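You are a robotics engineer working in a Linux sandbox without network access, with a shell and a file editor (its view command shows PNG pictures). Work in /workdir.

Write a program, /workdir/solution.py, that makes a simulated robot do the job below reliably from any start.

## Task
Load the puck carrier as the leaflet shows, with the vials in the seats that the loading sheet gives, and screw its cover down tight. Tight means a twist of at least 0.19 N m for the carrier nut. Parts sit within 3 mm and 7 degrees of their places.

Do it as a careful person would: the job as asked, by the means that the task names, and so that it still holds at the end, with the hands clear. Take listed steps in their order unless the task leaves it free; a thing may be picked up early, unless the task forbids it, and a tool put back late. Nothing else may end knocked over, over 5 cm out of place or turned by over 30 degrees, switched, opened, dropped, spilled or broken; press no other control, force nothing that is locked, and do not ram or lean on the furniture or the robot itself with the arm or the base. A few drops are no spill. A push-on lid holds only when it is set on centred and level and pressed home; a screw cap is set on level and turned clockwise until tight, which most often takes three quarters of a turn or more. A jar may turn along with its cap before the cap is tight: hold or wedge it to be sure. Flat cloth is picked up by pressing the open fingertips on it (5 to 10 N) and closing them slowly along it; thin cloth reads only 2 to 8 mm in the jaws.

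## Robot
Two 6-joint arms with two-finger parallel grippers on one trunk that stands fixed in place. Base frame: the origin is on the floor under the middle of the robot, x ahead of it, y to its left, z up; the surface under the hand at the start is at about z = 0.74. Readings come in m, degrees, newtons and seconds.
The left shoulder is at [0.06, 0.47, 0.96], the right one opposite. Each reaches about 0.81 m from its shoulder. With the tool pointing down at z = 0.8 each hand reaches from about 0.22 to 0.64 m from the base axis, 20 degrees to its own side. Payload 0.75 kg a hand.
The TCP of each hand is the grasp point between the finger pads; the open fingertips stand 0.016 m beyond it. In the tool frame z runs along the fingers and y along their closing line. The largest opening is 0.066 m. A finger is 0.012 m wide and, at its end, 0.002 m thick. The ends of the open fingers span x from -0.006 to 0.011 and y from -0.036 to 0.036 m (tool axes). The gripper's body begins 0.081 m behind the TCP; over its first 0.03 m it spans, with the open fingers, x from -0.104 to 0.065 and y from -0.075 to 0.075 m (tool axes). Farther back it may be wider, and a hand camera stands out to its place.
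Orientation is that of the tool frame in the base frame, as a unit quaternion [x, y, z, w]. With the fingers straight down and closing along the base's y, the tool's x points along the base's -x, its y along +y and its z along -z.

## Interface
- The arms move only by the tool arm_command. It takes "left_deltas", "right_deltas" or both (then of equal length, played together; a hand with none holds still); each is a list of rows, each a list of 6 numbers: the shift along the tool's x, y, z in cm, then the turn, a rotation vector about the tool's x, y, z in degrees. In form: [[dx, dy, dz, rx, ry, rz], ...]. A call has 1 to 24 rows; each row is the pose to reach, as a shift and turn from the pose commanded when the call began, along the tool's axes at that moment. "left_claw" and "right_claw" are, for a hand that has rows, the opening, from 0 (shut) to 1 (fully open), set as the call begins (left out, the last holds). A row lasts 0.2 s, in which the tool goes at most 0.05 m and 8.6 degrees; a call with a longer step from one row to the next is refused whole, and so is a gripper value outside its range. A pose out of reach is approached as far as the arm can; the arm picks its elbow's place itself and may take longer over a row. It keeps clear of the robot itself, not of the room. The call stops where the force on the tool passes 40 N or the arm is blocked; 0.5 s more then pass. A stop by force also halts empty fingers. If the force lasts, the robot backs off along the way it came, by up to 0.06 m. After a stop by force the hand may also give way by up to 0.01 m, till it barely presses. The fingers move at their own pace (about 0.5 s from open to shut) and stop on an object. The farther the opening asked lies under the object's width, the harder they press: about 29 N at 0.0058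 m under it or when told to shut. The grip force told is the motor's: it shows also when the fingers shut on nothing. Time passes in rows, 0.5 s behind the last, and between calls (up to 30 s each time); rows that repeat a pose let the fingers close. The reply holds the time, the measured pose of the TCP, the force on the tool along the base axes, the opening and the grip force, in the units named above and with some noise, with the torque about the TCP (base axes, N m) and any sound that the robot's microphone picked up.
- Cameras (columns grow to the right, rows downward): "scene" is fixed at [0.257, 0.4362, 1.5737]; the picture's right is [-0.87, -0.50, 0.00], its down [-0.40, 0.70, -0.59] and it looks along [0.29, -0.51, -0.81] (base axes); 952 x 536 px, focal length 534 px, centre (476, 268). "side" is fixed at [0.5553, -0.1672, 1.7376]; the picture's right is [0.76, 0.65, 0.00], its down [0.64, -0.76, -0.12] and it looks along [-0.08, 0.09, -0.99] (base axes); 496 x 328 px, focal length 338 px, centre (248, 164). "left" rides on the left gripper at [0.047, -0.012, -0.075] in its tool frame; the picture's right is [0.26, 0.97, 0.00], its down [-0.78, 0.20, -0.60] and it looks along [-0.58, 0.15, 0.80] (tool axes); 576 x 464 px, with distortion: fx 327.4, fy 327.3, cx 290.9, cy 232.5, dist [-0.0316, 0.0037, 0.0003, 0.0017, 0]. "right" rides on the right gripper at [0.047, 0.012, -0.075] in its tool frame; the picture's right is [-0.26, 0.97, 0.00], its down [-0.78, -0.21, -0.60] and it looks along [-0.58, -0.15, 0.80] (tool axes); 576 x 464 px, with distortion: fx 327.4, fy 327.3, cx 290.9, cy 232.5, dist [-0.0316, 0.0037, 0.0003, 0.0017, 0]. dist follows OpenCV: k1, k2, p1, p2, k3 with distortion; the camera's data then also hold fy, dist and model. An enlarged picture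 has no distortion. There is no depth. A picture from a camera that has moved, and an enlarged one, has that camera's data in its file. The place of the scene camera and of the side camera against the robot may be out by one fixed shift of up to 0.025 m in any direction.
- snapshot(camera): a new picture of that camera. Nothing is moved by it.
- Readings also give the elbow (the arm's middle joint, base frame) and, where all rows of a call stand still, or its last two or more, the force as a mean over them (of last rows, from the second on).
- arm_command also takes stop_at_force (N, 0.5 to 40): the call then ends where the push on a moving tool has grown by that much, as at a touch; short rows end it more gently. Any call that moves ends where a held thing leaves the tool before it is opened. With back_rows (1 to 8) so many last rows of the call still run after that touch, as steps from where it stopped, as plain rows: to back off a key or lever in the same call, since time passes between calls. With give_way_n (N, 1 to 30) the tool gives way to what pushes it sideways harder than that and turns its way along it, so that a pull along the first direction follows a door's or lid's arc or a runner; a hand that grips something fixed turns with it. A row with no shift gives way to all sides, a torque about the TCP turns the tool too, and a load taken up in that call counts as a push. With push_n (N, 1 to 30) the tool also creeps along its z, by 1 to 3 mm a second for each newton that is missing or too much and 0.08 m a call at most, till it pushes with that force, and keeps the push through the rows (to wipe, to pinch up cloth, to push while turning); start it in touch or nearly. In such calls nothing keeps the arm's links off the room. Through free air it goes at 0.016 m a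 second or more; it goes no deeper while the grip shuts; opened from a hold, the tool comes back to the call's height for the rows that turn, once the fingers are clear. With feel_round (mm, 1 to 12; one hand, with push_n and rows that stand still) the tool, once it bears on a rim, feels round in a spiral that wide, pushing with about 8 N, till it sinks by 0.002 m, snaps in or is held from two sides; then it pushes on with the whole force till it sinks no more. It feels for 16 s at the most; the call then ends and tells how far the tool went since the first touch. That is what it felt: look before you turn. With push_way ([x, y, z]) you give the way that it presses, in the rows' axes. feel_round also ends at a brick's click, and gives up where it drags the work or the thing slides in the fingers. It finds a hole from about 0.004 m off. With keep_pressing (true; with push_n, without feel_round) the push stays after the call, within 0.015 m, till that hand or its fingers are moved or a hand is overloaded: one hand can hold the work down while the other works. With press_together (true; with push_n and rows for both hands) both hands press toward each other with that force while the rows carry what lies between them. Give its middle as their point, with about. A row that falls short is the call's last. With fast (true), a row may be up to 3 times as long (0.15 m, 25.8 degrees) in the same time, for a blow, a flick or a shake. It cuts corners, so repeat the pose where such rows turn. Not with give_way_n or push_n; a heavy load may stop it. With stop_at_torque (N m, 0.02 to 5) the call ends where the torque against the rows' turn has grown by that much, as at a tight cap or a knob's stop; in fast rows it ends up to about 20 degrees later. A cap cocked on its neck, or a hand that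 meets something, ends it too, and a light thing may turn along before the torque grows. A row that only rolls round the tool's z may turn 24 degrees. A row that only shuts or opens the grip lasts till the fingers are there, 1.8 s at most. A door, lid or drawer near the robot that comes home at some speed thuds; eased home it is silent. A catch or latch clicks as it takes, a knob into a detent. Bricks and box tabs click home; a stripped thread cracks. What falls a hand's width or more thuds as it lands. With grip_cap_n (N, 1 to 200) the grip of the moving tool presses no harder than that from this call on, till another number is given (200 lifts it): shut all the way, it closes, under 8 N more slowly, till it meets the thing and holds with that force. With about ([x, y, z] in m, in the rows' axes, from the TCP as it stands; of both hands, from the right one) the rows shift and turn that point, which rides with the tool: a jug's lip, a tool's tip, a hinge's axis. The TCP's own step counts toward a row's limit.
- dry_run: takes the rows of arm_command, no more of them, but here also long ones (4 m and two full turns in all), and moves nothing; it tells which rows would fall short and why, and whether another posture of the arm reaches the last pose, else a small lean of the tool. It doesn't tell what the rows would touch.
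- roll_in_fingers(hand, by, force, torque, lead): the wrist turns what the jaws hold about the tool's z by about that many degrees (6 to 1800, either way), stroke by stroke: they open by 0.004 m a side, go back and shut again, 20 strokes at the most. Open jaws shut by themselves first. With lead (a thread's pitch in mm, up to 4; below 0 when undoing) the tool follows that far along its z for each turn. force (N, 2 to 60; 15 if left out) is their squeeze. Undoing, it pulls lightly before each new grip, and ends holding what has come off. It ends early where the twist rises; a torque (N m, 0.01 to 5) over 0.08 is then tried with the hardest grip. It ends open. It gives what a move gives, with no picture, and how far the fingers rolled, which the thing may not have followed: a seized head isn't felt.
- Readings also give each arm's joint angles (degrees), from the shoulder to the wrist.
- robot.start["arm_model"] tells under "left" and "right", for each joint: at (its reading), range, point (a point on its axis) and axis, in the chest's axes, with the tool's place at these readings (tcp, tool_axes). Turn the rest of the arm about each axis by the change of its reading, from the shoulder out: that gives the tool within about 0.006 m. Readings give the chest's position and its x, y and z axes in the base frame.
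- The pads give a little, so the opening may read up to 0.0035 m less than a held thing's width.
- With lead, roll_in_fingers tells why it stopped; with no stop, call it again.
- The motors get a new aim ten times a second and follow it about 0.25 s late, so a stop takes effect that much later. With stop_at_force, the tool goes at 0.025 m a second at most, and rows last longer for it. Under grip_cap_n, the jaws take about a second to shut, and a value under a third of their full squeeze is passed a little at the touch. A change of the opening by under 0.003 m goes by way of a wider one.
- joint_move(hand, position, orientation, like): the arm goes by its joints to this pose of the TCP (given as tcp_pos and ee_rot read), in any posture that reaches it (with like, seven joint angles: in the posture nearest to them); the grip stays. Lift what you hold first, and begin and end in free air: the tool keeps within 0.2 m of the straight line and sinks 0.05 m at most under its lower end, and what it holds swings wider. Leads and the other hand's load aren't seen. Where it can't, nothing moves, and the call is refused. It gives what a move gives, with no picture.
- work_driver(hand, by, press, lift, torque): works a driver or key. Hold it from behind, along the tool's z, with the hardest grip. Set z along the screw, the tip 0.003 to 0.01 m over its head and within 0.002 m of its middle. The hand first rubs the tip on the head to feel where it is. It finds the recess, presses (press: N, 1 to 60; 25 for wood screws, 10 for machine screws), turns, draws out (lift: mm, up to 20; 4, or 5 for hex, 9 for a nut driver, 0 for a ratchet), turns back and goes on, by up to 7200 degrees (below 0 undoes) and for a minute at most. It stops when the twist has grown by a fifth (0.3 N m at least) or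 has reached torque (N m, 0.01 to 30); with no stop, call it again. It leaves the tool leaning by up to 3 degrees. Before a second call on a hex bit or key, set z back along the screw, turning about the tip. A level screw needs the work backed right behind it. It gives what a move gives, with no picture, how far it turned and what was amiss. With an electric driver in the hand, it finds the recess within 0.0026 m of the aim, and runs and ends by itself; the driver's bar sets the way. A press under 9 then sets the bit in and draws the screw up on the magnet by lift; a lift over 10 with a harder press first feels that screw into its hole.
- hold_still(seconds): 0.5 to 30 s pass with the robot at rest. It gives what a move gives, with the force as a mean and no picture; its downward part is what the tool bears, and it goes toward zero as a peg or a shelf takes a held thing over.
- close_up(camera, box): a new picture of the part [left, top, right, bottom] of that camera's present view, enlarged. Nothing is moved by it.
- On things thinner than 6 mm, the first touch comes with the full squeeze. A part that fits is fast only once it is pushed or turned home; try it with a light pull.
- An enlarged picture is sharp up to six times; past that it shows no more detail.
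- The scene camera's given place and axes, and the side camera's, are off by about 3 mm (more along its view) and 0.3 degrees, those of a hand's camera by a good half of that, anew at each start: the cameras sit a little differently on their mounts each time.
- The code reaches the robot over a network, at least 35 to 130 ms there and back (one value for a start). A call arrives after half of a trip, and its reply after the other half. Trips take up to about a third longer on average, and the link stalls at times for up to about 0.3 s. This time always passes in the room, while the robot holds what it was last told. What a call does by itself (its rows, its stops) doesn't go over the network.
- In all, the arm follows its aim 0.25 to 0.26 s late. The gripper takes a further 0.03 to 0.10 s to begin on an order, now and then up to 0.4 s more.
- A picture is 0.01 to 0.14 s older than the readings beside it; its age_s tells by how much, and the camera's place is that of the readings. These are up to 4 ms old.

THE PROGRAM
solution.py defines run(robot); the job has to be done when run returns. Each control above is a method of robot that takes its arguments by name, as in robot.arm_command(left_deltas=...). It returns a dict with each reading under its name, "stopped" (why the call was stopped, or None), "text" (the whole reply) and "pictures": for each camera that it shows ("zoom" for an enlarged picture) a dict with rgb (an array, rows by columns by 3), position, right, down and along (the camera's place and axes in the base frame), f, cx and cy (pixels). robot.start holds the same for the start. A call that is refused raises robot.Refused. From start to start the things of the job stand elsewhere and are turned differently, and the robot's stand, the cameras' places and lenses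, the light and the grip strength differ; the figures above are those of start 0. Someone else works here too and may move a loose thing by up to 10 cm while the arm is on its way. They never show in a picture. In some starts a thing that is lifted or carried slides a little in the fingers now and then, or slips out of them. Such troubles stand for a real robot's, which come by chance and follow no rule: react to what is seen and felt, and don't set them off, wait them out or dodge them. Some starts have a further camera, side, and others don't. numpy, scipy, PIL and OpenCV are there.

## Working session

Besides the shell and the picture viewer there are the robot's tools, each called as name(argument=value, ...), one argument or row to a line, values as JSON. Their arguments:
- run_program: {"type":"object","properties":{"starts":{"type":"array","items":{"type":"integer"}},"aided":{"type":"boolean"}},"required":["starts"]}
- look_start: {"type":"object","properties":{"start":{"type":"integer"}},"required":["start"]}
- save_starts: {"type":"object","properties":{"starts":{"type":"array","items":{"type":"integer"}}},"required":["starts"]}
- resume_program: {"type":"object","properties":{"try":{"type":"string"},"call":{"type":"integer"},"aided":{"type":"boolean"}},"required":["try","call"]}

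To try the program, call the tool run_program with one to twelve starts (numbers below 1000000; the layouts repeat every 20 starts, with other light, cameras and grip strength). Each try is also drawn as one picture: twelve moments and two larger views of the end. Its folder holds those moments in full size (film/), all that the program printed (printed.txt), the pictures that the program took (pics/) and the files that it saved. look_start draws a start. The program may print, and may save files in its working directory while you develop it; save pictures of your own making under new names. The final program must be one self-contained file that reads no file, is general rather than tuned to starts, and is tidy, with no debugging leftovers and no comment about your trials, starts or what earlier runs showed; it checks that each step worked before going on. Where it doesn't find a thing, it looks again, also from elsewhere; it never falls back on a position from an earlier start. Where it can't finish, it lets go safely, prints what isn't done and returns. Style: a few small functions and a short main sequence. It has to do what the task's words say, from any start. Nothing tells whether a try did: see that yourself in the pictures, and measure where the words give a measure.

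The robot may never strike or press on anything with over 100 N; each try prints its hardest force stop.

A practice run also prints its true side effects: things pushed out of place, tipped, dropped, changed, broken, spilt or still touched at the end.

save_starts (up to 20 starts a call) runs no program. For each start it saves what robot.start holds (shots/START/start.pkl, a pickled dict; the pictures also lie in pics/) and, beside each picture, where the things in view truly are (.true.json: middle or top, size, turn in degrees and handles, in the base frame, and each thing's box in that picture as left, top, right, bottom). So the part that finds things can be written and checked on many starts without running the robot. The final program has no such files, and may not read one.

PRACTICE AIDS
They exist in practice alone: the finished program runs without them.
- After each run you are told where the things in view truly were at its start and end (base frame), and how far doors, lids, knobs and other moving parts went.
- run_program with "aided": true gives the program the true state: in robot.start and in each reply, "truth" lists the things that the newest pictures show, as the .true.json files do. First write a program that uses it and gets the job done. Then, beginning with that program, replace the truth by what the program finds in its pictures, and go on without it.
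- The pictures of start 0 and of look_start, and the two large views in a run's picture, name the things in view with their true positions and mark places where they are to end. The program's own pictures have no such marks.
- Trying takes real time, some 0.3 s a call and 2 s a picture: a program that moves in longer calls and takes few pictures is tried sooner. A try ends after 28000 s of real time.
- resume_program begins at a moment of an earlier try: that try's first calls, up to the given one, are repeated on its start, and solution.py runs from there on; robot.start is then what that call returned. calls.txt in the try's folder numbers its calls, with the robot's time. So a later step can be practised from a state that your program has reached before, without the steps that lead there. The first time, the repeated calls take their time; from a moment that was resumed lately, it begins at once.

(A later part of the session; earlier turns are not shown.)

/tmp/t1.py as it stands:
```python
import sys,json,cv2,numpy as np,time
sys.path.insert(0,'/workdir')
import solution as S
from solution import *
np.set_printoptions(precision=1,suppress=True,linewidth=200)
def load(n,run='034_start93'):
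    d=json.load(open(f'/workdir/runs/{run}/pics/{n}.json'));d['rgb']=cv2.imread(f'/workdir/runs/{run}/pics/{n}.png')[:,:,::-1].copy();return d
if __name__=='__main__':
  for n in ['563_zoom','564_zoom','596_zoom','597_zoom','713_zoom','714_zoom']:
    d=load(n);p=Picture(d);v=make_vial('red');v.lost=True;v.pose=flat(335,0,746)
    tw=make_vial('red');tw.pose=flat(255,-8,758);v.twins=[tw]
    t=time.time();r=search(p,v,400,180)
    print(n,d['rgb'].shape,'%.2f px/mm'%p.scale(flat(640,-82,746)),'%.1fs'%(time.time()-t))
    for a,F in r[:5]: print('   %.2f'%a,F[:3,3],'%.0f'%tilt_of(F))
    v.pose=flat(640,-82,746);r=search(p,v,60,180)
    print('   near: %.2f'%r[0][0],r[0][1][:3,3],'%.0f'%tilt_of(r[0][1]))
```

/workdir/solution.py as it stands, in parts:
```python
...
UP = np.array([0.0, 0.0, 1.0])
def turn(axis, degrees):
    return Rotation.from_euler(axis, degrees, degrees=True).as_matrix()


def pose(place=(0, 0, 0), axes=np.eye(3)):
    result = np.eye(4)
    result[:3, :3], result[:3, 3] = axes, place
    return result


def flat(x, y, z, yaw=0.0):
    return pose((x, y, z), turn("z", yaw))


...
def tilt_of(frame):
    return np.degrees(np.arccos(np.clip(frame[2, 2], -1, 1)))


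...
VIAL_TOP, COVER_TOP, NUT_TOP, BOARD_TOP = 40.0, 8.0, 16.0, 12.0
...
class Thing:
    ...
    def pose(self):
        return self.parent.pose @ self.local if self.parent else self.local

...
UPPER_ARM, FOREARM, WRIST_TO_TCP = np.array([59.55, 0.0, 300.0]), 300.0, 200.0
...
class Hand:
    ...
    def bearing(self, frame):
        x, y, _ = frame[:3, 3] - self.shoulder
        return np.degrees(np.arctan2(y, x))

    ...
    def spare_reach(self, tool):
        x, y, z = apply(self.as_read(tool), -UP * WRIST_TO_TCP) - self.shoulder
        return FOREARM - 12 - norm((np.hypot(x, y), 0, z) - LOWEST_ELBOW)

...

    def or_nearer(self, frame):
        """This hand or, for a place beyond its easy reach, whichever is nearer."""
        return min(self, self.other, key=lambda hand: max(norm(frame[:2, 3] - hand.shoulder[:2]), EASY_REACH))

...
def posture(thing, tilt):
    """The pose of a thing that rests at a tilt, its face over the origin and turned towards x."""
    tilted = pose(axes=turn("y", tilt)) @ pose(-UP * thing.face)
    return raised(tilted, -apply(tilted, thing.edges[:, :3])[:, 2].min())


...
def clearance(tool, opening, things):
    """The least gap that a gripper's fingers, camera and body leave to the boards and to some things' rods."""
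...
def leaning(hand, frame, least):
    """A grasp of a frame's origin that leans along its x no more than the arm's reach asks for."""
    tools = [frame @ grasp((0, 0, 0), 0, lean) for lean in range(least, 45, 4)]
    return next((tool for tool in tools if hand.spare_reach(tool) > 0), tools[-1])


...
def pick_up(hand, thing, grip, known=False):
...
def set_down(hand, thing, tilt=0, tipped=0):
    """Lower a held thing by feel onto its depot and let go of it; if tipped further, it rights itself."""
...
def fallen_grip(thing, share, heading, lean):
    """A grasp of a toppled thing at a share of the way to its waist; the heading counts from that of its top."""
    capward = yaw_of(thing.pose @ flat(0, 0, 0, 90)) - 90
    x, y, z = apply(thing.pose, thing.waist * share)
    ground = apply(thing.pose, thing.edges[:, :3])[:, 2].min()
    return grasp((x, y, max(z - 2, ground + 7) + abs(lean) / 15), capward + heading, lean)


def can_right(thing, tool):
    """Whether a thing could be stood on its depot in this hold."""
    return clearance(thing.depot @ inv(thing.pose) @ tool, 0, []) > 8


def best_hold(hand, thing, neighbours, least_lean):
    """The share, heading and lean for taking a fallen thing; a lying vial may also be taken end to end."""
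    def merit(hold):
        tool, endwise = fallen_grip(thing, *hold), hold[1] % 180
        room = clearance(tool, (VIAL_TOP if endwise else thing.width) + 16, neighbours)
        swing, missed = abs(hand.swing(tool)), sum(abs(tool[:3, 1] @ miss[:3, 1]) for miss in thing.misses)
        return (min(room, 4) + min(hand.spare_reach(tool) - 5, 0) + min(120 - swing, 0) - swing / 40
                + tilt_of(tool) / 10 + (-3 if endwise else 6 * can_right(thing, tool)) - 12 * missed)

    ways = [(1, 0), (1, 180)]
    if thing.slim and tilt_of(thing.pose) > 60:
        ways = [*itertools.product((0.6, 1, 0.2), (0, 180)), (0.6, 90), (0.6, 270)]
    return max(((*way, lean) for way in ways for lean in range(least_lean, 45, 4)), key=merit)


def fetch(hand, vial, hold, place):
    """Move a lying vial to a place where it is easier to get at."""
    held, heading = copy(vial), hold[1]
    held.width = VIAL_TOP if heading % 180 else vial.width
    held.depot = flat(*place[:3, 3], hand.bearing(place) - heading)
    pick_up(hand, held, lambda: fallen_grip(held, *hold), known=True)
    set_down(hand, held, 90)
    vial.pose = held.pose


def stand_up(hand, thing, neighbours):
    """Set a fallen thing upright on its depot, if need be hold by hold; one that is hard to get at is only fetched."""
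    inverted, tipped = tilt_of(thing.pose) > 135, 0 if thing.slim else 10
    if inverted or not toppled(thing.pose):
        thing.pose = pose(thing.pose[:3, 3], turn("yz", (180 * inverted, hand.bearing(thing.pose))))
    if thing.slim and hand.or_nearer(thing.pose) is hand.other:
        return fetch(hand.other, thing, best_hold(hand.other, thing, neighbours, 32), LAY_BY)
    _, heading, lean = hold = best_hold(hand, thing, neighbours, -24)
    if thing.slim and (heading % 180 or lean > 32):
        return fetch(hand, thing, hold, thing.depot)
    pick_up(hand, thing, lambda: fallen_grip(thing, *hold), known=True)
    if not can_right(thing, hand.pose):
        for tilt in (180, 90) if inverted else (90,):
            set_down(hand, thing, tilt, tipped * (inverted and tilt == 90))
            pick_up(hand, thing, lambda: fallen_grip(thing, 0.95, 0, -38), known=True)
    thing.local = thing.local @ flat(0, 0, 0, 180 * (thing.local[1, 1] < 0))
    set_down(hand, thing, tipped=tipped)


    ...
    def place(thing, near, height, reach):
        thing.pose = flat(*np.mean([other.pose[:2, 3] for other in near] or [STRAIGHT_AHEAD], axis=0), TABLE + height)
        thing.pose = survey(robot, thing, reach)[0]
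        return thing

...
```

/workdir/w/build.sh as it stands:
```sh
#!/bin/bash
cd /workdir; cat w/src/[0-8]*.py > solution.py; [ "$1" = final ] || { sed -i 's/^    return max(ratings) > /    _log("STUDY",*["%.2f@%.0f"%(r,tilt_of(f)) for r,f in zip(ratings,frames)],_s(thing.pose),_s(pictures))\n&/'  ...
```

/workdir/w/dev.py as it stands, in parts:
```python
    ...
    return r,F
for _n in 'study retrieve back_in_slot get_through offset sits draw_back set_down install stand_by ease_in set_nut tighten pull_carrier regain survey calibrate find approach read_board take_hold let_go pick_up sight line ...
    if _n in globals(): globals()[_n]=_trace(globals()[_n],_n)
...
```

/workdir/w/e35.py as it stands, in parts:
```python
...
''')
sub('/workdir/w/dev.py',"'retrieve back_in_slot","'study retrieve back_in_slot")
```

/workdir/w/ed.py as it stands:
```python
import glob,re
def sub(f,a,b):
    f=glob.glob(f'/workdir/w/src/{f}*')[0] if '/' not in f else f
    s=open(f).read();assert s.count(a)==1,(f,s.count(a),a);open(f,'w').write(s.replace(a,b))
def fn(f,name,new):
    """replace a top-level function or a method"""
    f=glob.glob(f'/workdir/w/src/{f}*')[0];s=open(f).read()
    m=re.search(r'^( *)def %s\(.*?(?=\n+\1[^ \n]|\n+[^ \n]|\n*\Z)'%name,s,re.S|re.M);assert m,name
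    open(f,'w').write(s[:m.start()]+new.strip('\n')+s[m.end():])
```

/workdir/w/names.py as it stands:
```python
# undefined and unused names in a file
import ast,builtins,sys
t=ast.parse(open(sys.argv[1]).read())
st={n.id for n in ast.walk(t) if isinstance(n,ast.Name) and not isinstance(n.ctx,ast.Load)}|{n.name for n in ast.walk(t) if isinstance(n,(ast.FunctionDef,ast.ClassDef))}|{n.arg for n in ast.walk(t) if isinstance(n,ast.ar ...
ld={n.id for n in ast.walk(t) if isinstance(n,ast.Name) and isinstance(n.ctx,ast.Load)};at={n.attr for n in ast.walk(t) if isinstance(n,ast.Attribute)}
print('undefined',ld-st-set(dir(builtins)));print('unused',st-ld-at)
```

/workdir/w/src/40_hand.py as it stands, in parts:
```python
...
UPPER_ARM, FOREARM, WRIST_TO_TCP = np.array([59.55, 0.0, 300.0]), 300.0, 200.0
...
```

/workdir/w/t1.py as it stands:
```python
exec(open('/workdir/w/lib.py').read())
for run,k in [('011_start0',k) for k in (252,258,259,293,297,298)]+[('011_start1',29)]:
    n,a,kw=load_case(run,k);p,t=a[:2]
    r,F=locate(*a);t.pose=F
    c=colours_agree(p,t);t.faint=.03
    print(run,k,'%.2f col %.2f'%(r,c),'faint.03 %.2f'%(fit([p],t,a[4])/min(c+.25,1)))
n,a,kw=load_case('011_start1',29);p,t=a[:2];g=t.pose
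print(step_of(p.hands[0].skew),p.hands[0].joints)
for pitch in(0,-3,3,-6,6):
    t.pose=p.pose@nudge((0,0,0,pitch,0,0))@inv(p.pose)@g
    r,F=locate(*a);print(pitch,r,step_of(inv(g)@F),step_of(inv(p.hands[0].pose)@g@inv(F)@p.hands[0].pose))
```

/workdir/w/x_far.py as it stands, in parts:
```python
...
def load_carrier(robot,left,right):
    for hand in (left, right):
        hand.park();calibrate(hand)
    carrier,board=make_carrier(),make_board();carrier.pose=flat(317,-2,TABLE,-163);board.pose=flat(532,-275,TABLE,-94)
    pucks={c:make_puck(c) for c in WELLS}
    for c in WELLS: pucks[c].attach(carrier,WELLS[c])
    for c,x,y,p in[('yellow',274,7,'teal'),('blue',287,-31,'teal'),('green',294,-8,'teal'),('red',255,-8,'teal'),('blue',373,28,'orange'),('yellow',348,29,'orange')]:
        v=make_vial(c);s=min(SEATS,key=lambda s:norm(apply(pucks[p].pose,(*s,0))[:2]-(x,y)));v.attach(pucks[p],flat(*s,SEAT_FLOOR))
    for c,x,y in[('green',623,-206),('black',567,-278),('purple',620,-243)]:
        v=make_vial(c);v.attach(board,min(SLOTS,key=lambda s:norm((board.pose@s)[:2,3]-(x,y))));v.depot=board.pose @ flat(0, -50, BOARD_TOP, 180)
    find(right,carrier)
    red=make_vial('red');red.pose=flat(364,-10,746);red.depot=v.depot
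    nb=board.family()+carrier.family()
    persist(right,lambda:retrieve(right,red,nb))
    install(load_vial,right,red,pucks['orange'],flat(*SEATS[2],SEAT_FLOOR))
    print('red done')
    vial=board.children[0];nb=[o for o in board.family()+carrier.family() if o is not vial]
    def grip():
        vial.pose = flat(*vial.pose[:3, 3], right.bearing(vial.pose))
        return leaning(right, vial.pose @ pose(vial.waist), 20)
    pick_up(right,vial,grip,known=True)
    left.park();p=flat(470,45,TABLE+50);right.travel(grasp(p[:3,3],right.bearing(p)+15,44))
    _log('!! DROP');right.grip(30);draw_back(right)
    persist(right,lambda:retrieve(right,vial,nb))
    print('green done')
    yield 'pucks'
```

```bash
cd /workdir && grep -v 'locate' runs/035_start93/log.txt | cut -c1-170 | sed -n 10,120p
```

```text
 769.1   fit c6 (P2) fingers r=0.68 d [-0.3 -0.3 3.6 -0.0 -0.0 -0.0]
 769.1   fit c7 (P2) fingers r=0.41 d [0.2 1.4 -6.5 -0.0 0.0 0.1]
 769.1   fit c8 (P2) fingers r=0.68 d [-4.3 -0.3 3.6 -0.0 -0.0 -0.0]
 769.1  find right carrier
 769.1   move right [277.7 -254.9 931.6 -135.3 163.6] [287.1 -56.4 910.6 -118.8 175.0] [287.1 -56.4 910.6 -118.8 175.0]
 772.1  retrieve right red vial (vial board,green vial,black vial,purple vial,carrier,orange puck,blue vial,yellow vial,teal puck,yellow vial,blue vial,green vial,red via
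 772.1   find right red vial
 772.1    move right [290.6 -61.2 912.0 -119.6 176.3] [340.5 -45.5 887.7 -123.5 175.0] [340.5 -45.5 887.7 -123.5 175.0]
 774.1    move right [337.1 -42.9 886.4 -122.6 175.4] [279.2 -259.3 935.0 -136.1 165.0] [279.2 -259.3 935.0 -136.1 165.0]
 807.1    survey <<run_path>._R object at 0x7f7 red vial 130
 807.1     -> ([364.0 -10.0 746.0 0.0 0.0])
 807.1    move right [279.1 -254.7 933.1 -136.3 164.8] [357.7 -52.1 887.7 -98.5 175.0] [357.7 -52.1 887.7 -98.5 175.0]
 826.8    move right [358.2 -58.8 889.8 -99.0 175.4] [279.2 -259.3 935.0 -136.1 165.0] [279.2 -259.3 935.0 -136.1 165.0]
 859.8    survey <<run_path>._R object at 0x7f7 red vial 250
 859.8     -> ([483.3 -266.5 782.6 -100.0 90.0],[631.0 -54.2 770.0 122.1 90.0])
 859.8    move right [280.8 -253.8 931.6 -135.1 164.7] [446.4 -237.7 892.3 -176.3 175.0] [446.4 -237.7 892.3 -176.3 175.0]
 874.6    study right red vial
 874.6     move right [443.0 -240.9 891.8 -176.3 174.8] [397.6 -226.2 885.0 164.2 155.0] [397.6 -226.2 854.7 164.2 155.0]
 882.9     move right [402.5 -225.0 885.0 163.0 154.6] [444.6 -310.3 885.0 -105.8 155.0] [444.6 -310.3 854.7 -105.8 155.0]
 887.5     move right [444.5 -308.1 885.0 -105.1 154.2] [423.5 -266.9 885.0 -150.8 170.0] [423.5 -266.9 869.7 -150.8 170.0]
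 890.5     STUDY 0.08@30 0.25@37 0.24@88 0.29@0 0.35@90 0.35@90 0.24@86 0.26@36 0.35@94 0.16@0 [502.4 -236.2 756.7 32.3 90.0] (P11,P12,P13)
 890.5     -> False
 890.5    move right [423.7 -272.1 885.0 -151.2 170.4] [541.8 -44.6 885.0 -166.4 157.0] [541.8 -44.6 861.2 -166.4 157.0]
 924.1    study right red vial
 924.1     move right [543.5 -43.1 885.0 -166.3 156.6] [554.2 -54.8 885.0 170.0 146.0] [554.2 -54.8 815.8 170.0 146.0]
 930.7     move right [553.8 -56.7 885.0 169.9 146.0] [618.8 -146.9 885.0 -100.0 146.0] [618.8 -146.9 815.8 -100.0 146.0]
 935.9     move right [617.8 -140.1 885.0 -99.3 145.4] [583.9 -102.7 885.0 -145.0 161.0] [583.9 -102.7 834.1 -145.0 161.0]
 939.3     STUDY 0.55@90 0.56@90 0.33@36 0.55@90 0.56@87 0.25@39 0.10@0 0.42@40 0.56@91 0.14@0 [652.3 -95.7 742.1 113.1 86.9] (P15,P16,P17)
 939.3     -> True
 939.3   stand_up right red vial (vial board,green vial,black vial,purple vial,carrier,orange puck,blue vial,yellow vial,teal puck,yellow vial,blue vial,green vial,red vi
 939.3    pick_up right red vial 
 939.3     take_hold right red vial  45 True
 939.3      approach right red vial  True
 939.3       move right [589.0 -106.0 885.0 -144.6 160.0] [626.4 -85.1 885.0 -157.2 136.0] [626.4 -85.1 799.9 -157.2 136.0]
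 962.8       move right [624.7 -85.0 801.3 -161.3 136.0]
 964.1       move right [622.6 -84.8 803.6 -163.1 136.0]
 966.6      claw call#39 56.0 -> 55.9 0.1
 966.6      move right [636.9 -81.0 797.7 -165.9 136.0]
 967.4      settle right [1.5 0.0 10.0] [642.6 -79.5 782.5] 3.18
 968.3       steer [0.9 -1.8 -9.1] left [-0.9 -2.0 -1.3] F [1.2 1.0 1.8] w 55.9 pl 31 72 41
 968.3      settle right [1.5 0.0 10.0] [642.6 -79.5 756.5] 4.18
 970.0       steer [-0.9 -2.0 -27.3] left [1.2 0.8 2.5] F [-0.8 -1.6 1.6] w 55.9 pl 31 72 41
 970.0      settle right [1.5 0.0 10.0] [642.6 -79.5 749.5] 1.10
 970.7       steer [1.2 0.8 -4.5] left [-0.7 -0.5 -3.2] F [-5.9 -2.2 3.2] w 55.9 pl 31 72 41
 971.5       steer [-0.7 -0.5 -3.2] left [-1.7 -0.4 -2.8] F [-1.1 -0.4 9.1] w 56.2 pl 31 72 41
 972.2       steer [-1.7 -0.4 -2.8] left [-1.5 -0.5 -2.8] F [2.9 0.3 6.7] w 56.2 pl 31 72 41
 973.1       steer [-1.5 -0.5 -2.8] left [-1.4 -0.5 -2.8] F [1.3 1.0 7.3] w 56.2 pl 31 72 41
 973.8       steer [-1.4 -0.5 -2.8] left [-1.3 -0.4 -2.5] F [1.3 -0.2 9.2] w 56.0 pl 31 72 41
 974.6       steer [-1.3 -0.4 -2.5] left [-1.1 -0.4 -2.3] F [-1.5 -1.1 11.6] w 56.0 pl 31 72 41
 976.8      claw call#50 0.0 -> 39.1 32.8
 979.5     steer [0.0 0.0 40.0] left [6.7 0.3 17.3] F [3.0 2.4 -1.9] w 39.1 pl 33 72 41
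 979.5    set_down right red vial 90
 979.5     move right [632.1 -82.2 885.0 -165.8 137.1] [483.9 -286.6 885.0 -158.8 133.9] [483.9 -286.6 796.7 -158.8 133.9]
 982.9      TEXT arm_command None ["right hand out of reach, approached as far as the arm can: row 14 (row 14: the arm can't take that pose from this posture; short by 0.
 986.0     move right [522.4 -233.5 892.0 -161.1 134.0] [483.9 -286.6 885.0 -158.8 133.9] [483.9 -286.6 796.7 -158.8 133.9]
 987.0      TEXT arm_command None ["right hand out of reach, approached as far as the arm can: row 2 (row 2: the arm can't take that pose from this posture; short by 0.01
 990.1     !! Trouble('the right arm does not get where it is sent')
 990.1  draw_back right
 990.8   steer [0.0 0.0 0.0] left [-0.0 0.1 -0.1] F [2.0 1.7 -1.5] w 39.1 pl 33 72 41
 990.8   set_down right red vial 90
 990.8    move right [520.0 -237.1 891.6 -161.4 134.0] [483.9 -286.6 885.0 -158.8 133.9] [483.9 -286.6 796.7 -158.8 133.9]
 991.8     TEXT arm_command None ["right hand out of reach, approached as far as the arm can: row 2 (row 2: the arm can't take that pose from this posture; short by 0.018
 994.9    move right [518.6 -238.8 891.9 -161.2 134.0] [483.9 -286.6 885.0 -158.8 133.9] [483.9 -286.6 796.7 -158.8 133.9]
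 995.8     TEXT arm_command None ["right hand out of reach, approached as far as the arm can: row 2 (row 2: the arm can't take that pose from this posture; short by 0.019
 998.9    !! Trouble('the right arm does not get where it is sent')
 998.9  draw_back right
 999.7   steer [0.0 0.0 0.0] left [0.0 0.1 -0.1] F [2.3 0.8 -0.8] w 39.1 pl 33 72 41
 999.7   set_down right red vial 90
 999.7    move right [517.0 -240.2 890.7 -160.8 134.4] [483.9 -286.6 885.0 -158.8 133.9] [483.9 -286.6 796.7 -158.8 133.9]
1000.6     TEXT arm_command None ["right hand out of reach, approached as far as the arm can: row 2 (row 2: the arm can't take that pose from this posture; short by 0.018
1003.7    move right [516.8 -240.6 891.1 -160.8 134.4] [483.9 -286.6 885.0 -158.8 133.9] [483.9 -286.6 796.7 -158.8 133.9]
1007.2    steer [-2.0 -1.5 -4.0] left [-2.0 -1.7 -0.7] F [0.4 0.9 1.3] w 39.1 pl 33 72 41
1008.0    steer [-2.0 -1.7 -4.0] left [-0.8 0.2 -0.6] F [1.1 0.8 1.3] w 39.1 pl 33 72 41
1008.7    steer [-0.8 0.2 -4.0] left [0.2 0.8 0.2] F [0.7 0.4 1.0] w 39.1 pl 34 72 41
1009.5    steer [0.2 0.8 -4.0] left [0.6 0.2 0.9] F [-1.8 -1.6 2.0] w 39.1 pl 34 72 41
1010.2    steer [0.6 0.2 -4.0] left [-0.7 -0.3 -0.2] F [-1.9 -0.7 1.7] w 39.1 pl 34 72 41
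1011.0    steer [-0.7 -0.3 -4.0] left [-0.3 -0.2 -0.3] F [1.2 0.2 0.5] w 39.1 pl 34 72 42
1011.7    steer [-0.3 -0.2 -4.0] left [-0.2 0.8 0.2] F [-2.3 0.6 2.4] w 39.1 pl 34 72 43
1012.5    steer [-0.2 0.8 -4.0] left [-0.8 -0.3 -2.0] F [-1.6 -1.3 1.5] w 39.1 pl 34 72 43
1013.3    steer [-0.8 -0.3 -4.0] left [-2.8 -2.0 -4.3] F [-1.6 1.1 6.1] w 39.1 pl 34 72 45
1014.1    let_go right 45
1015.4     claw call#80 55.1 -> 54.8 0.1
1017.6     steer [0.0 0.0 45.0] left [-2.6 1.3 0.8] F [2.5 1.4 -2.3] w 54.8 pl 34 72 45
1018.5     claw call#82 66.0 -> 66.0 0.0
1018.5  draw_back left
1018.5   let_go left 0.00
1019.3    claw call#83 66.0 -> 64.7 0.0
1020.0    steer [0.0 0.0 0.0] left [0.0 0.0 0.0] F [0.9 0.3 -0.1] w 64.7 pl 30 72 41
1020.8    claw call#85 66.0 -> 64.7 0.0
1020.8  retrieve right red vial (vial board,green vial,black vial,purple vial,carrier,orange puck,blue vial,yellow vial,teal puck,yellow vial,blue vial,green vial,red via
1020.8   find right red vial
1020.8    move right [488.8 -284.2 885.0 -158.8 133.0] [582.9 -105.9 885.0 -145.2 160.0] [582.9 -105.9 838.8 -145.2 160.0]
1023.9     TEXT arm_command None ['right hand out of reach, approached as far as the arm can: row 11 (row 11: joint 4, 6 at its end (1 is at the shoulder); short by 0.024
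1027.0    move right [562.5 -155.5 888.0 -147.7 151.2] [582.9 -105.9 885.0 -145.2 160.0] [582.9 -105.9 838.8 -145.2 160.0]
1028.2     TEXT arm_command None ['right hand out of reach, approached as far as the arm can: row 3 (row 3: joint 4, 6 at its end (1 is at the shoulder); short by 0.02 m 
1031.2    !! Trouble('the right arm does not get where it is sent')
1031.2  draw_back right
1031.2   let_go right 0.00
1032.0    claw call#92 66.0 -> 66.0 0.1
1032.7    steer [0.0 0.0 0.0] left [0.0 0.0 0.0] F [-2.2 -1.8 -0.1] w 66.0 pl 34 72 45
1033.5    claw call#94 66.0 -> 66.0 0.1
1033.5  draw_back left
1033.5   let_go left 0.00
1034.2    claw call#95 66.0 -> 64.7 0.0
1035.0    steer [0.0 0.0 0.0] left [0.0 0.0 0.0] F [0.0 -0.7 -0.5] w 64.7 pl 30 72 41
1035.7    claw call#97 66.0 -> 64.7 0.1
1035.7  retrieve right red vial (vial board,green vial,black vial,purple vial,carrier,orange puck,blue vial,yellow vial,teal puck,yellow vial,blue vial,green vial,red via
1035.7   find right red vial
1035.7    move right [570.2 -140.6 886.7 -146.6 153.9] [582.9 -105.9 885.0 -145.2 160.0] [582.9 -105.9 838.8 -145.2 160.0]
1036.7     TEXT arm_command None ['right hand out of reach, approached as far as the arm can: row 2 (row 2: joint 4, 6 at its end (1 is at the shoulder); short by 0.01 m 
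1039.7    move right [574.9 -134.8 885.5 -146.0 155.4] [582.9 -105.9 885.0 -145.2 160.0] [582.9 -105.9 838.8 -145.2 160.0]
```

View /workdir/runs/035_start93/film.png

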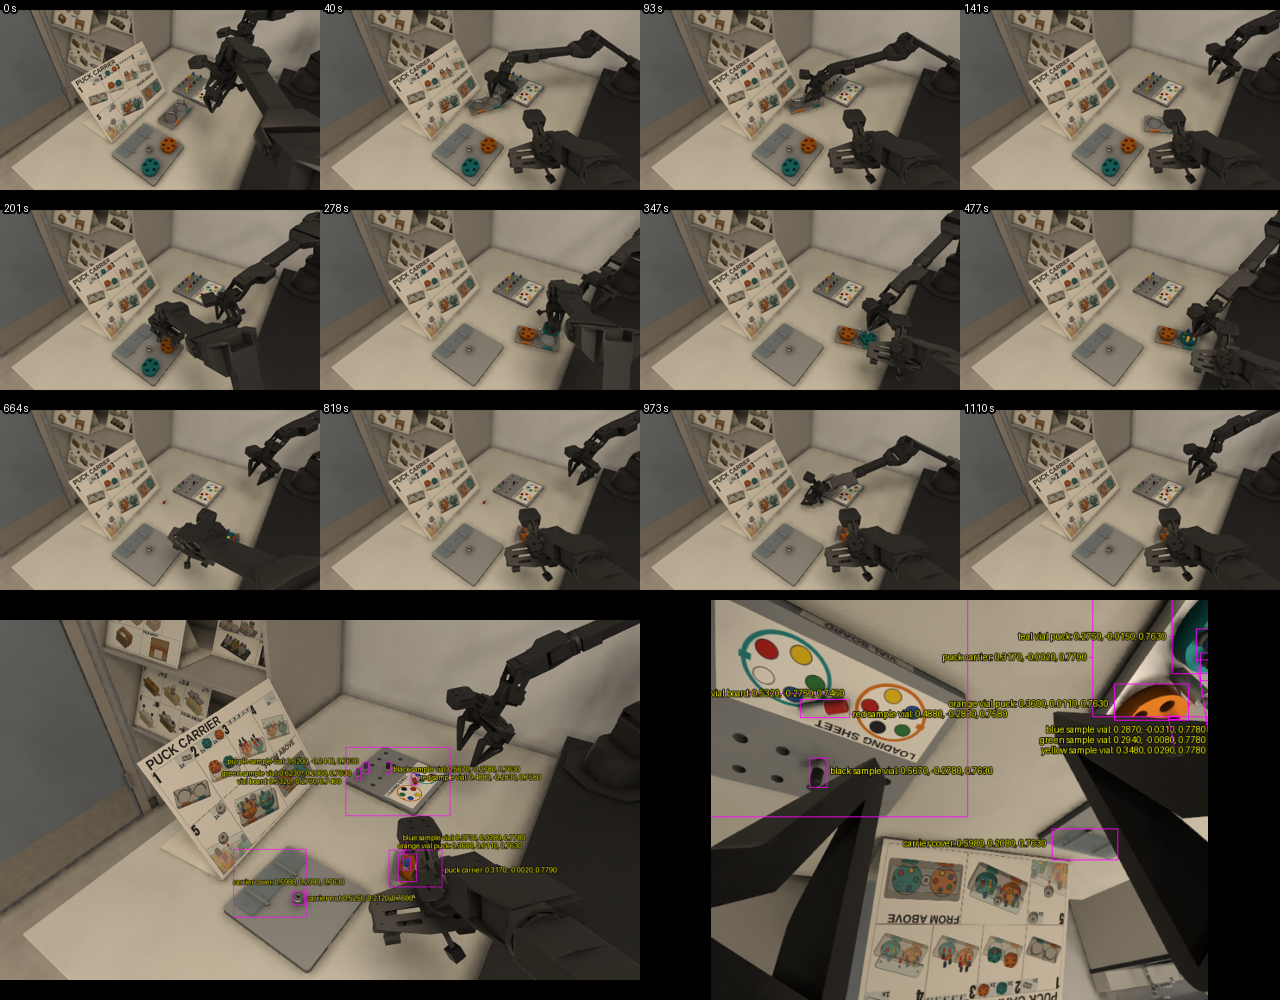

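```bash
cd /workdir && w/build.sh final && cat > /tmp/t3.py <<'E'
from t1 import *
import pickle,glob
C=pickle.load(open('/workdir/runs/035_start93/calls.pkl','rb'))
for i,(n,k,r) in enumerate(C):
    if 36<i<100 and i%3==0 and 'right_joint angles' in r: print(i,r['clock'],r['right_joint angles'])
st=pickle.load(open(sorted(glob.glob('/workdir/shots/*/start.pkl'))[0],'rb'))
m=st['arm_model']['right'];print([j['range'] for j in (m['joints'] if 'joints' in m else m)])
def fore(r,z):
    L1=norm(UPPER_ARM);D=np.hypot(r,z);a=np.arccos(np.clip((D*D+300**2-L1*L1)/(2*D*300),-1,1))
    return 90+np.degrees(np.arctan2(z,r)-a)
for z in(755,800,885):
  print('z',z)
  for lean in(10,20,28,32,36,40,44,52):
    print(lean,[int(fore(d-210*np.sin(np.radians(lean)),z+210*np.cos(np.radians(lean))-960)-lean) for d in range(400,721,40)])
E
cd /tmp; python3 t3.py
cat > /tmp/t4.py <<'E'
import pickle,glob,numpy as np
for d in sorted(glob.glob('/workdir/runs/03[123]_*')):
    C=pickle.load(open(d+'/calls.pkl','rb'))
    o=[]
    for h in('left','right'):
        J=np.array([r[h+'_joint angles'] for n,k,r in C if h+'_joint angles' in r]);o+=[J[:,5].min(),abs(J[:,4]).max()]
    print(d[-11:],*np.round(o).astype(int),end=' | ')
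E
python3 t4.py
```

```text
39 967.4 [38.5, 59.6, 0.0, 53.6, -33.2, 28.8, 47.8]
42 970.7 [38.2, 64.1, 0.0, 52.5, -36.5, 25.3, 51.4]
45 973.1 [38.4, 64.0, 0.0, 53.7, -41.5, 23.9, 56.6]
48 975.3 [38.4, 63.8, 0.0, 54.4, -42.8, 23.2, 57.8]
51 982.9 [27.4, 18.0, 0.0, 113.2, -16.6, 2.3, 22.3]
54 987.0 [27.0, 17.5, 0.0, 114.5, -14.3, 1.0, 19.9]
57 990.8 [26.9, 17.4, 0.0, 114.7, -13.7, 0.9, 19.4]
60 994.9 [26.8, 17.0, 0.0, 115.2, -13.2, 0.7, 18.8]
63 998.9 [26.8, 16.9, 0.0, 115.4, -12.9, 1.0, 18.2]
66 1002.1 [26.8, 16.8, 0.0, 115.4, -12.7, 1.0, 18.0]
69 1007.2 [20.3, 25.8, 0.0, 128.3, -19.0, -23.5, 16.8]
72 1009.5 [20.5, 27.7, 0.0, 128.5, -16.4, -24.9, 14.8]
75 1011.7 [20.0, 30.1, 0.0, 128.0, -17.2, -26.9, 14.3]
78 1014.1 [20.4, 31.2, 0.0, 127.8, -15.0, -29.2, 12.6]
81 1018.5 [20.4, 22.3, 0.0, 127.5, -22.5, -18.8, 20.9]
84 1020.8 [20.4, 22.3, 0.0, 127.5, -22.5, -18.8, 20.9]
87 1027.0 [30.9, 35.0, 0.0, 75.7, -175.2, -42.3, 175.1]
90 1031.2 [31.7, 39.6, 0.0, 66.9, -175.6, -49.3, 175.6]
93 1033.5 [31.8, 39.6, 0.0, 66.9, -175.6, -49.3, 175.6]
96 1035.7 [31.8, 39.6, 0.0, 66.8, -175.6, -49.3, 175.6]
99 1039.7 [31.9, 42.2, 0.0, 61.8, -175.6, -53.2, 175.4]
031_start50 26 25 16 54 | 031_start51 26 29 22 28 | 031_start52 26 30 25 24 | 031_start53 31 34 21 32 | 031_start54 23 31 27 25 | 031_start55 22 33 22 24 | 031_start56 28 26 24 28 | 031_start57 21 33 26 55 | 031_start58 24 32 26 27 | 031_start59 24 29 23 26 | 031_start60 25 30 23 29 | 031_start61 21 36 26 25 | 032_start62 25 31 24 32 | 032_start63 25 31 25 37 | 032_start64 29 27 21 29 | 032_start65 23 32 20 34 | 032_start66 24 34 23 29 | 032_start67 24 33 25 24 | 032_start68 24 34 21 30 | 032_start69 26 29 23 24 | 032_start70 27 24 16 72 | 032_start71 26 28 22 31 | 032_start72 27 27 25 29 | 032_start73 28 33 21 29 | 033_start71 26 28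 22 27 | 033_start74 24 28 27 29 | 033_start75 22 30 20 28 | 033_start76 26 22 23 27 | 033_start77 22 28 26 23 | 033_start78 25 32 26 32 | 033_start79 23 27 22 26 | 033_start80 25 23 21 31 | 033_start81 22 28 25 24 | 033_start82 25 28 22 42 | 033_start83 24 33 24 27 | 033_start84 28 37 20 25 | Traceback (most recent call last):
  File "/tmp/t3.py", line 7, in <module>
    m=st['arm_model']['right'];print([j['range'] for j in (m['joints'] if 'joints' in m else m)])
                                      ~^^^^^^^^^
TypeError: string indices must be integers, not 'str'
```

```bash
cd /tmp && sed -i '3,7d' t3.py && python3 t3.py; python3 - <<'E'
import pickle,glob
st=pickle.load(open(sorted(glob.glob('/workdir/shots/*/start.pkl'))[0],'rb'))
print(str(st['arm_model'])[:1500])
E
```

```text
z 755
10 [26, 31, 36, 42, 49, 58, 75, 80, 80]
20 [10, 15, 20, 26, 32, 39, 48, 69, 69]
28 [-2, 2, 7, 12, 18, 25, 33, 43, 60]
32 [-9, -4, 0, 6, 11, 18, 25, 35, 55]
36 [-16, -11, -6, 0, 5, 11, 18, 27, 41]
40 [-24, -18, -13, -7, -1, 4, 11, 19, 31]
44 [-31, -25, -20, -14, -8, -2, 4, 12, 22]
52 [-47, -40, -34, -28, -21, -15, -9, -1, 7]
z 800
10 [33, 38, 42, 48, 54, 63, 82, 84, 83]
20 [18, 22, 27, 32, 37, 44, 53, 73, 73]
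28 [5, 9, 14, 19, 24, 30, 37, 48, 64]
32 [0, 3, 7, 12, 17, 23, 30, 39, 59]
36 [-7, -3, 0, 5, 10, 16, 23, 31, 44]
40 [-15, -10, -5, -1, 4, 9, 16, 23, 34]
44 [-22, -17, -12, -7, -2, 2, 9, 16, 26]
52 [-37, -32, -27, -21, -16, -10, -4, 2, 11]
z 885
10 [48, 52, 55, 60, 66, 75, 92, 91, 90]
20 [34, 37, 40, 44, 49, 56, 65, 81, 80]
28 [23, 25, 28, 32, 36, 42, 49, 60, 72]
32 [17, 19, 22, 25, 29, 35, 41, 50, 67]
36 [10, 12, 15, 19, 23, 28, 34, 42, 58]
40 [4, 6, 9, 12, 16, 21, 27, 34, 45]
44 [-2, 0, 2, 5, 9, 14, 19, 26, 36]
52 [-16, -14, -11, -7, -3, 0, 6, 12, 20]
{'left': {'at': [60.66, 18.63, 0.01, 62.91, 0.06, 99.79, 60.38], 'range': [[-175.0, 175.0], [-104.0, 70.0], [0.0, 0.0], [2.0, 178.0], [-175.0, 175.0], [-105.0, 126.0], [-175.0, 175.0]], 'point': [[0.06, 0.47, -0.048], [0.06, 0.47, 0.0], [0.06, 0.47, 0.0], [0.1346, 0.3373, 0.2653], [0.2315, 0.1648, 0.2947], [0.28, 0.0786, 0.3094], [0.2787, 0.0806, 0.2047]], 'axis': [[0.0, 0.0, -1.0], [0.8718, 0.4899, 0.0], [0.0, 0.0, 0.0], [0.8718, 0.4899, 0.0], [-0.4846, 0.8623, -0.1472], [0.8718, 0.4898, -0.0009], [0.0122, -0.0197, 0.9997]], 'slides': [False, False, False, False, False, False, False], 'tcp': [0.2776, 0.0825, 0.1097], 'tool_axes': [[-0.9999, 0.0043, 0.0115], [0.0045, 0.9998, 0.0197], [-0.0114, 0.0197, -0.9997]]}, 'right': {'at': [40.65, 7.79, 0.0, 80.56, 0.05, 92.9, 40.49], 'range': [[-175.0, 175.0], [-104.0, 70.0], [0.0, 0.0], [2.0, 178.0], [-175.0, 175.0], [-105.0, 126.0], [-175.0, 175.0]], 'point': [[0.06, -0.47, -0.0481], [0.06, -0.47, 0.0], [0.06, -0.47, 0.0], [0.1356, -0.4051, 0.2892], [0.2873, -0.2748, 0.2949], [0.3631, -0.2097, 0.2978], [0.3613, -0.2111, 0.1931]], 'axis': [[0.0, 0.0, 1.0], [-0.6515, 0.7587, 0.0], [0.0, 0.0, 0.0], [-0.6515, 0.7587, 0.0], [0.7584, 0.6512, 0.0288], [-0.6515, 0.7587, 0.0008], [-0.0171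, -0.0136, -0.9998]], 'slides': [False, False, False, False, False, False, False], 'tcp': [0.3598, -0.2124, 0.0981], 'tool_axes': [[-0.9999, -0.002, 0.0163], [-0.0022, 0.9999, -0.0136], [-0.0163, -0.0136, -0.9998]]}}
```

```bash
cd /workdir/w && cat > /tmp/e2.py <<'E'
import sys;sys.path.insert(0,'/workdir/w')
from ed import *
sub('40','''    def or_nearer(self, frame):''','''    def wrist_bend(self, tool):
        """How far a pose of the tool is bent down from the forearm; near zero the wrist may flip over."""
        wrist = tool @ pose(-UP * WRIST_TO_TCP)
        into = turn("z", -self.bearing(wrist))
        (x, _, z), (ahead, _, up) = into @ (wrist[:3, 3] - self.shoulder), into @ tool[:3, 2]
        return np.degrees(np.arctan2(z, x) - np.arccos(min(np.hypot(x, z) / 2 / FOREARM, 1)) - np.arctan2(up, ahead))

    def or_nearer(self, frame):''')
fn('70','best_hold','''
def best_hold(hand, thing, neighbours, least_lean):
    """The share, heading and lean for taking a fallen thing; a lying vial may also be taken end to end."""
    def merit(hold):
        tool, endwise = fallen_grip(thing, *hold), hold[1] % 180
        room = clearance(tool, (VIAL_TOP if endwise else thing.width) + 16, neighbours)
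        swing, missed = abs(hand.swing(tool)), sum(abs(tool[:3, 1] @ miss[:3, 1]) for miss in thing.misses)
        margins = (room - 4, hand.spare_reach(tool) - 5, hand.wrist_bend(tool) - 12, 120 - swing)
        return (np.minimum(margins, 0).sum() - swing / 40 + tilt_of(tool) / 10 - 12 * missed
                + (-3 if endwise else 6 * can_right(thing, tool)))

    prone = thing.slim and tilt_of(thing.pose) > 60
    holds = list(itertools.product((0.6, 1, 0.2) if prone else (1,), (0, 180), range(least_lean, 45, 4)))
    if prone:
        holds += itertools.product((0.6,), (90, 270), range(-24, 45, 4))
    return max(holds, key=merit)
''')
fn('70','fetch','''
def fetch(hand, vial, hold, place):
    """Move a lying vial to a place where it is easier to get at; held end to end, any lean will do there."""
    held, heading = copy(vial), hold[1]
    held.width = VIAL_TOP if heading % 180 else vial.width
    held.depot = flat(*place[:3, 3], hand.bearing(place) - heading)
    pick_up(hand, held, lambda: fallen_grip(held, *hold), known=True)
    if heading % 180:
        tool = leaning(hand, held.depot @ flat(0, 0, 40, heading), 10)
        held.local[:3, :3] = (inv(tool) @ held.depot @ posture(held, 90))[:3, :3]
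    set_down(hand, held, 90)
    vial.pose = held.pose
''')
sub('70','''    _, heading, lean = hold = best_hold(hand, thing, neighbours, -24)
    if thing.slim and (heading % 180 or lean > 32):
''','''    hold = best_hold(hand, thing, neighbours, -24)
    if hold[1] % 180:
''')
sub('/workdir/w/dev.py',"'study retrieve ","'best_hold fetch check_place study retrieve ")
sub('/workdir/w/x_far.py',"red.pose=flat(364,-10,746)","red.pose=flat(600,-80,746)")
E
python3 /tmp/e2.py && cd /workdir && w/build.sh final && python3 w/names.py solution.py; awk 'length>120' solution.py;w/build.sh; cat w/x_far.py >> solution.py
```

```text
undefined set()
unused {'__init__', 'run', '_'}
```

resume_program(
  try="034_start93",
  call=514,
)

```text
start 93: the program ran to its end; ended at 1285 s after 264 calls; force stops 0; side effects: none; picture: runs/036_start93/film.png
truly, at the start (base frame, m): puck carrier middle [0.543, -0.033, 0.779], turned -93.0 degrees; orange vial puck middle [0.467, 0.154, 0.763], turned 82.0 degrees; teal vial puck middle [0.472, 0.274, 0.763], turned -86.0 degrees; red sample vial middle [0.617, -0.281, 0.763], turned 86.0 degrees; yellow sample vial middle [0.573, -0.202, 0.763], turned 86.0 degrees; blue sample vial middle [0.562, -0.353, 0.763], turned 86.0 degrees; green sample vial middle [0.623, -0.205, 0.763], turned 86.0 degrees; black sample vial middle [0.568, -0.277, 0.763], turned 86.0 degrees; green sample vial middle [0.565, -0.315, 0.763], turned 86.0 degrees; blue sample vial middle [0.612, -0.357, 0.763], turned 86.0 degrees; red sample vial middle [0.57, -0.239, 0.763], turned 86.0 degrees; yellow sample vial middle [0.615, -0.319, 0.763], turned 86.0 degrees; carrier cover middle [0.598, 0.208, 0.763], turned -92.0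 degrees; carrier nut middle [0.525, 0.212, 0.76], turned 88.0 degrees; vial board middle [0.533, -0.275, 0.746], turned -94.0 degrees; puck board middle [0.53, 0.211, 0.75], turned -92.0 degrees
truly, at the end (base frame, m): puck carrier middle [0.317, -0.002, 0.779], turned -163.0 degrees; orange vial puck middle [0.36, 0.012, 0.763], turned 17.0 degrees; teal vial puck middle [0.275, -0.015, 0.763], turned -162.0 degrees; red sample vial middle [0.34, 0.006, 0.778], turned 121.0 degrees; yellow sample vial middle [0.274, 0.007, 0.778], turned 62.0 degrees; blue sample vial middle [0.287, -0.031, 0.778], turned 134.0 degrees; green sample vial middle [0.485, -0.267, 0.772], turned -10.0 degrees; black sample vial middle [0.567, -0.278, 0.763], turned 86.0 degrees; green sample vial middle [0.294, -0.008, 0.778], turned 132.0 degrees; blue sample vial middle [0.373, 0.028, 0.778], turned 92.0 degrees; red sample vial middle [0.255, -0.008, 0.778], turned 118.0 degrees; yellow sample vial middle [0.348, 0.03, 0.778], turned 120.0 degrees; carrier cover middle [0.598, 0.208, 0.763], turned -92.0 degrees; carrier nut middle [0.525, 0.212, 0.76], turned 88.0 degrees; vial board middle [0.532, -0.275, 0.746], turned -94.0 degrees; puck board middle [0.53, 0.211, 0.75], turned -92.0 degrees
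red done
green done
The carrier is loaded and its nut is tight.
```

```bash
cd /workdir && grep -E 'best_hold|fetch|check_place|STUDY|->|TEXT|!!|set_down|claw call.* 0.0 ->|survey' runs/036_start93/log.txt | grep -v 'claw call#[0-9]* [1-9]' | cut -c1-150 | head -80
```

```text
 769.1   check_place right carrier 0
 772.1    -> True
 772.1    check_place right red vial 0
 789.0      STUDY 0.32@41 0.51@89 0.33@42 0.16@0 0.53@86 0.31@40 0.16@0 0.56@83 0.34@39 0.14@0 [654.7 -94.8 740.5 121.4 83.1] (P5,P6,P7)
 789.0      -> True
 789.0     -> True
 789.0    best_hold right red vial (vial board,green vial,black vial,purple vial,carrier,orange puck,blue vial,yellow vial,teal puck,yellow vial,blue 
 789.0     -> (0.60,270,40)
 789.0    fetch right red vial (0.60,270,40) [482.1 -271.5 752.0 86.0 0.0]
 832.8       claw call#34 0.0 -> 39.0 32.9
 835.5     set_down right red vial 90
 851.1    check_place right red vial 0
 865.7      STUDY 0.27@38 0.53@38 0.54@90 0.29@0 0.35@41 0.55@90 0.31@0 0.37@37 0.53@86 0.31@0 [499.7 -306.6 754.1 116.5 89.7] (P12,P13,P14)
 865.7      -> True
 865.7     -> True
 865.7    best_hold right red vial (vial board,green vial,black vial,purple vial,carrier,orange puck,blue vial,yellow vial,teal puck,yellow vial,blue 
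 865.7     -> (1,180,40)
 895.5      claw call#65 0.0 -> 10.0 33.1
 898.2    set_down right red vial
 916.4    check_place right red vial 0
 938.2      STUDY 0.67@0 0.67@0 0.42@26 0.38@98 0.49@35 0.67@0 0.35@88 0.67@0 0.37@33 0.40@90 [483.4 -271.9 745.4 86.0 0.0] (P17,P18,P19)
 938.2      -> True
 938.2     -> True
 969.0      claw call#96 0.0 -> 10.3 32.7
 979.8         -> True
 979.8        -> [0.1 2.9 24.2 -0.7 -1.8 0.3]
 984.7         -> True
 984.7        -> [0.8 0.9 -2.3 1.0 -2.0 0.0]
 989.5         -> True
 989.5        -> [-1.9 -0.1 1.5 -0.7 0.2 0.1]
 995.5        -> True
 995.5       -> [-0.6 0.5 -5.1 0.2 2.0 -0.3]
1006.5       -> True
1006.5      -> True
1021.9    claw call#135 0.0 -> 10.3 33.5
1031.1  !! DROP
1036.9    check_place left green vial 0
1059.0      STUDY 0.58@93 0.59@86 0.24@32 0.09@0 0.57@87 0.18@43 0.58@93 0.60@90 0.40@38 0.58@93 [484.6 79.0 735.5 -115.8 89.9] (P34,P35,P36)
1059.0      -> True
1059.0     -> True
1059.0    best_hold left green vial (vial board,black vial,purple vial,carrier,orange puck,blue vial,yellow vial,red vial,teal puck,yellow vial,blue v
1059.0     -> (0.60,90,4)
1059.0    fetch left green vial (0.60,90,4) [520.0 -20.0 740.0 0.0 0.0]
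1098.1       claw call#168 0.0 -> 38.8 33.1
1100.9     set_down left green vial 90
1117.7    check_place left green vial 0
1137.0      STUDY 0.61@82 0.62@86 0.42@45 0.17@0 0.61@87 0.30@37 0.61@82 0.62@84 0.42@35 0.61@82 [539.9 -9.5 738.3 -139.6 85.9] (P39,P40,P41)
1137.0      -> True
1137.0     -> True
1137.0    best_hold right green vial (vial board,black vial,purple vial,carrier,orange puck,blue vial,yellow vial,red vial,teal puck,yellow vial,blue 
1137.0     -> (0.20,180,24)
1175.1      claw call#205 0.0 -> 10.4 32.8
1177.9    set_down right green vial 90 0
1211.7      claw call#230 0.0 -> 10.3 33.6
1214.4    set_down right green vial
1231.3    check_place right green vial 0
1252.7      STUDY 0.66@0 0.66@0 0.47@27 0.37@94 0.66@0 0.42@35 0.31@88 0.66@0 0.39@31 0.32@88 [487.9 -265.1 745.2 86.0 0.0] (P48,P49,P50)
1252.7      -> True
1252.7     -> True
```

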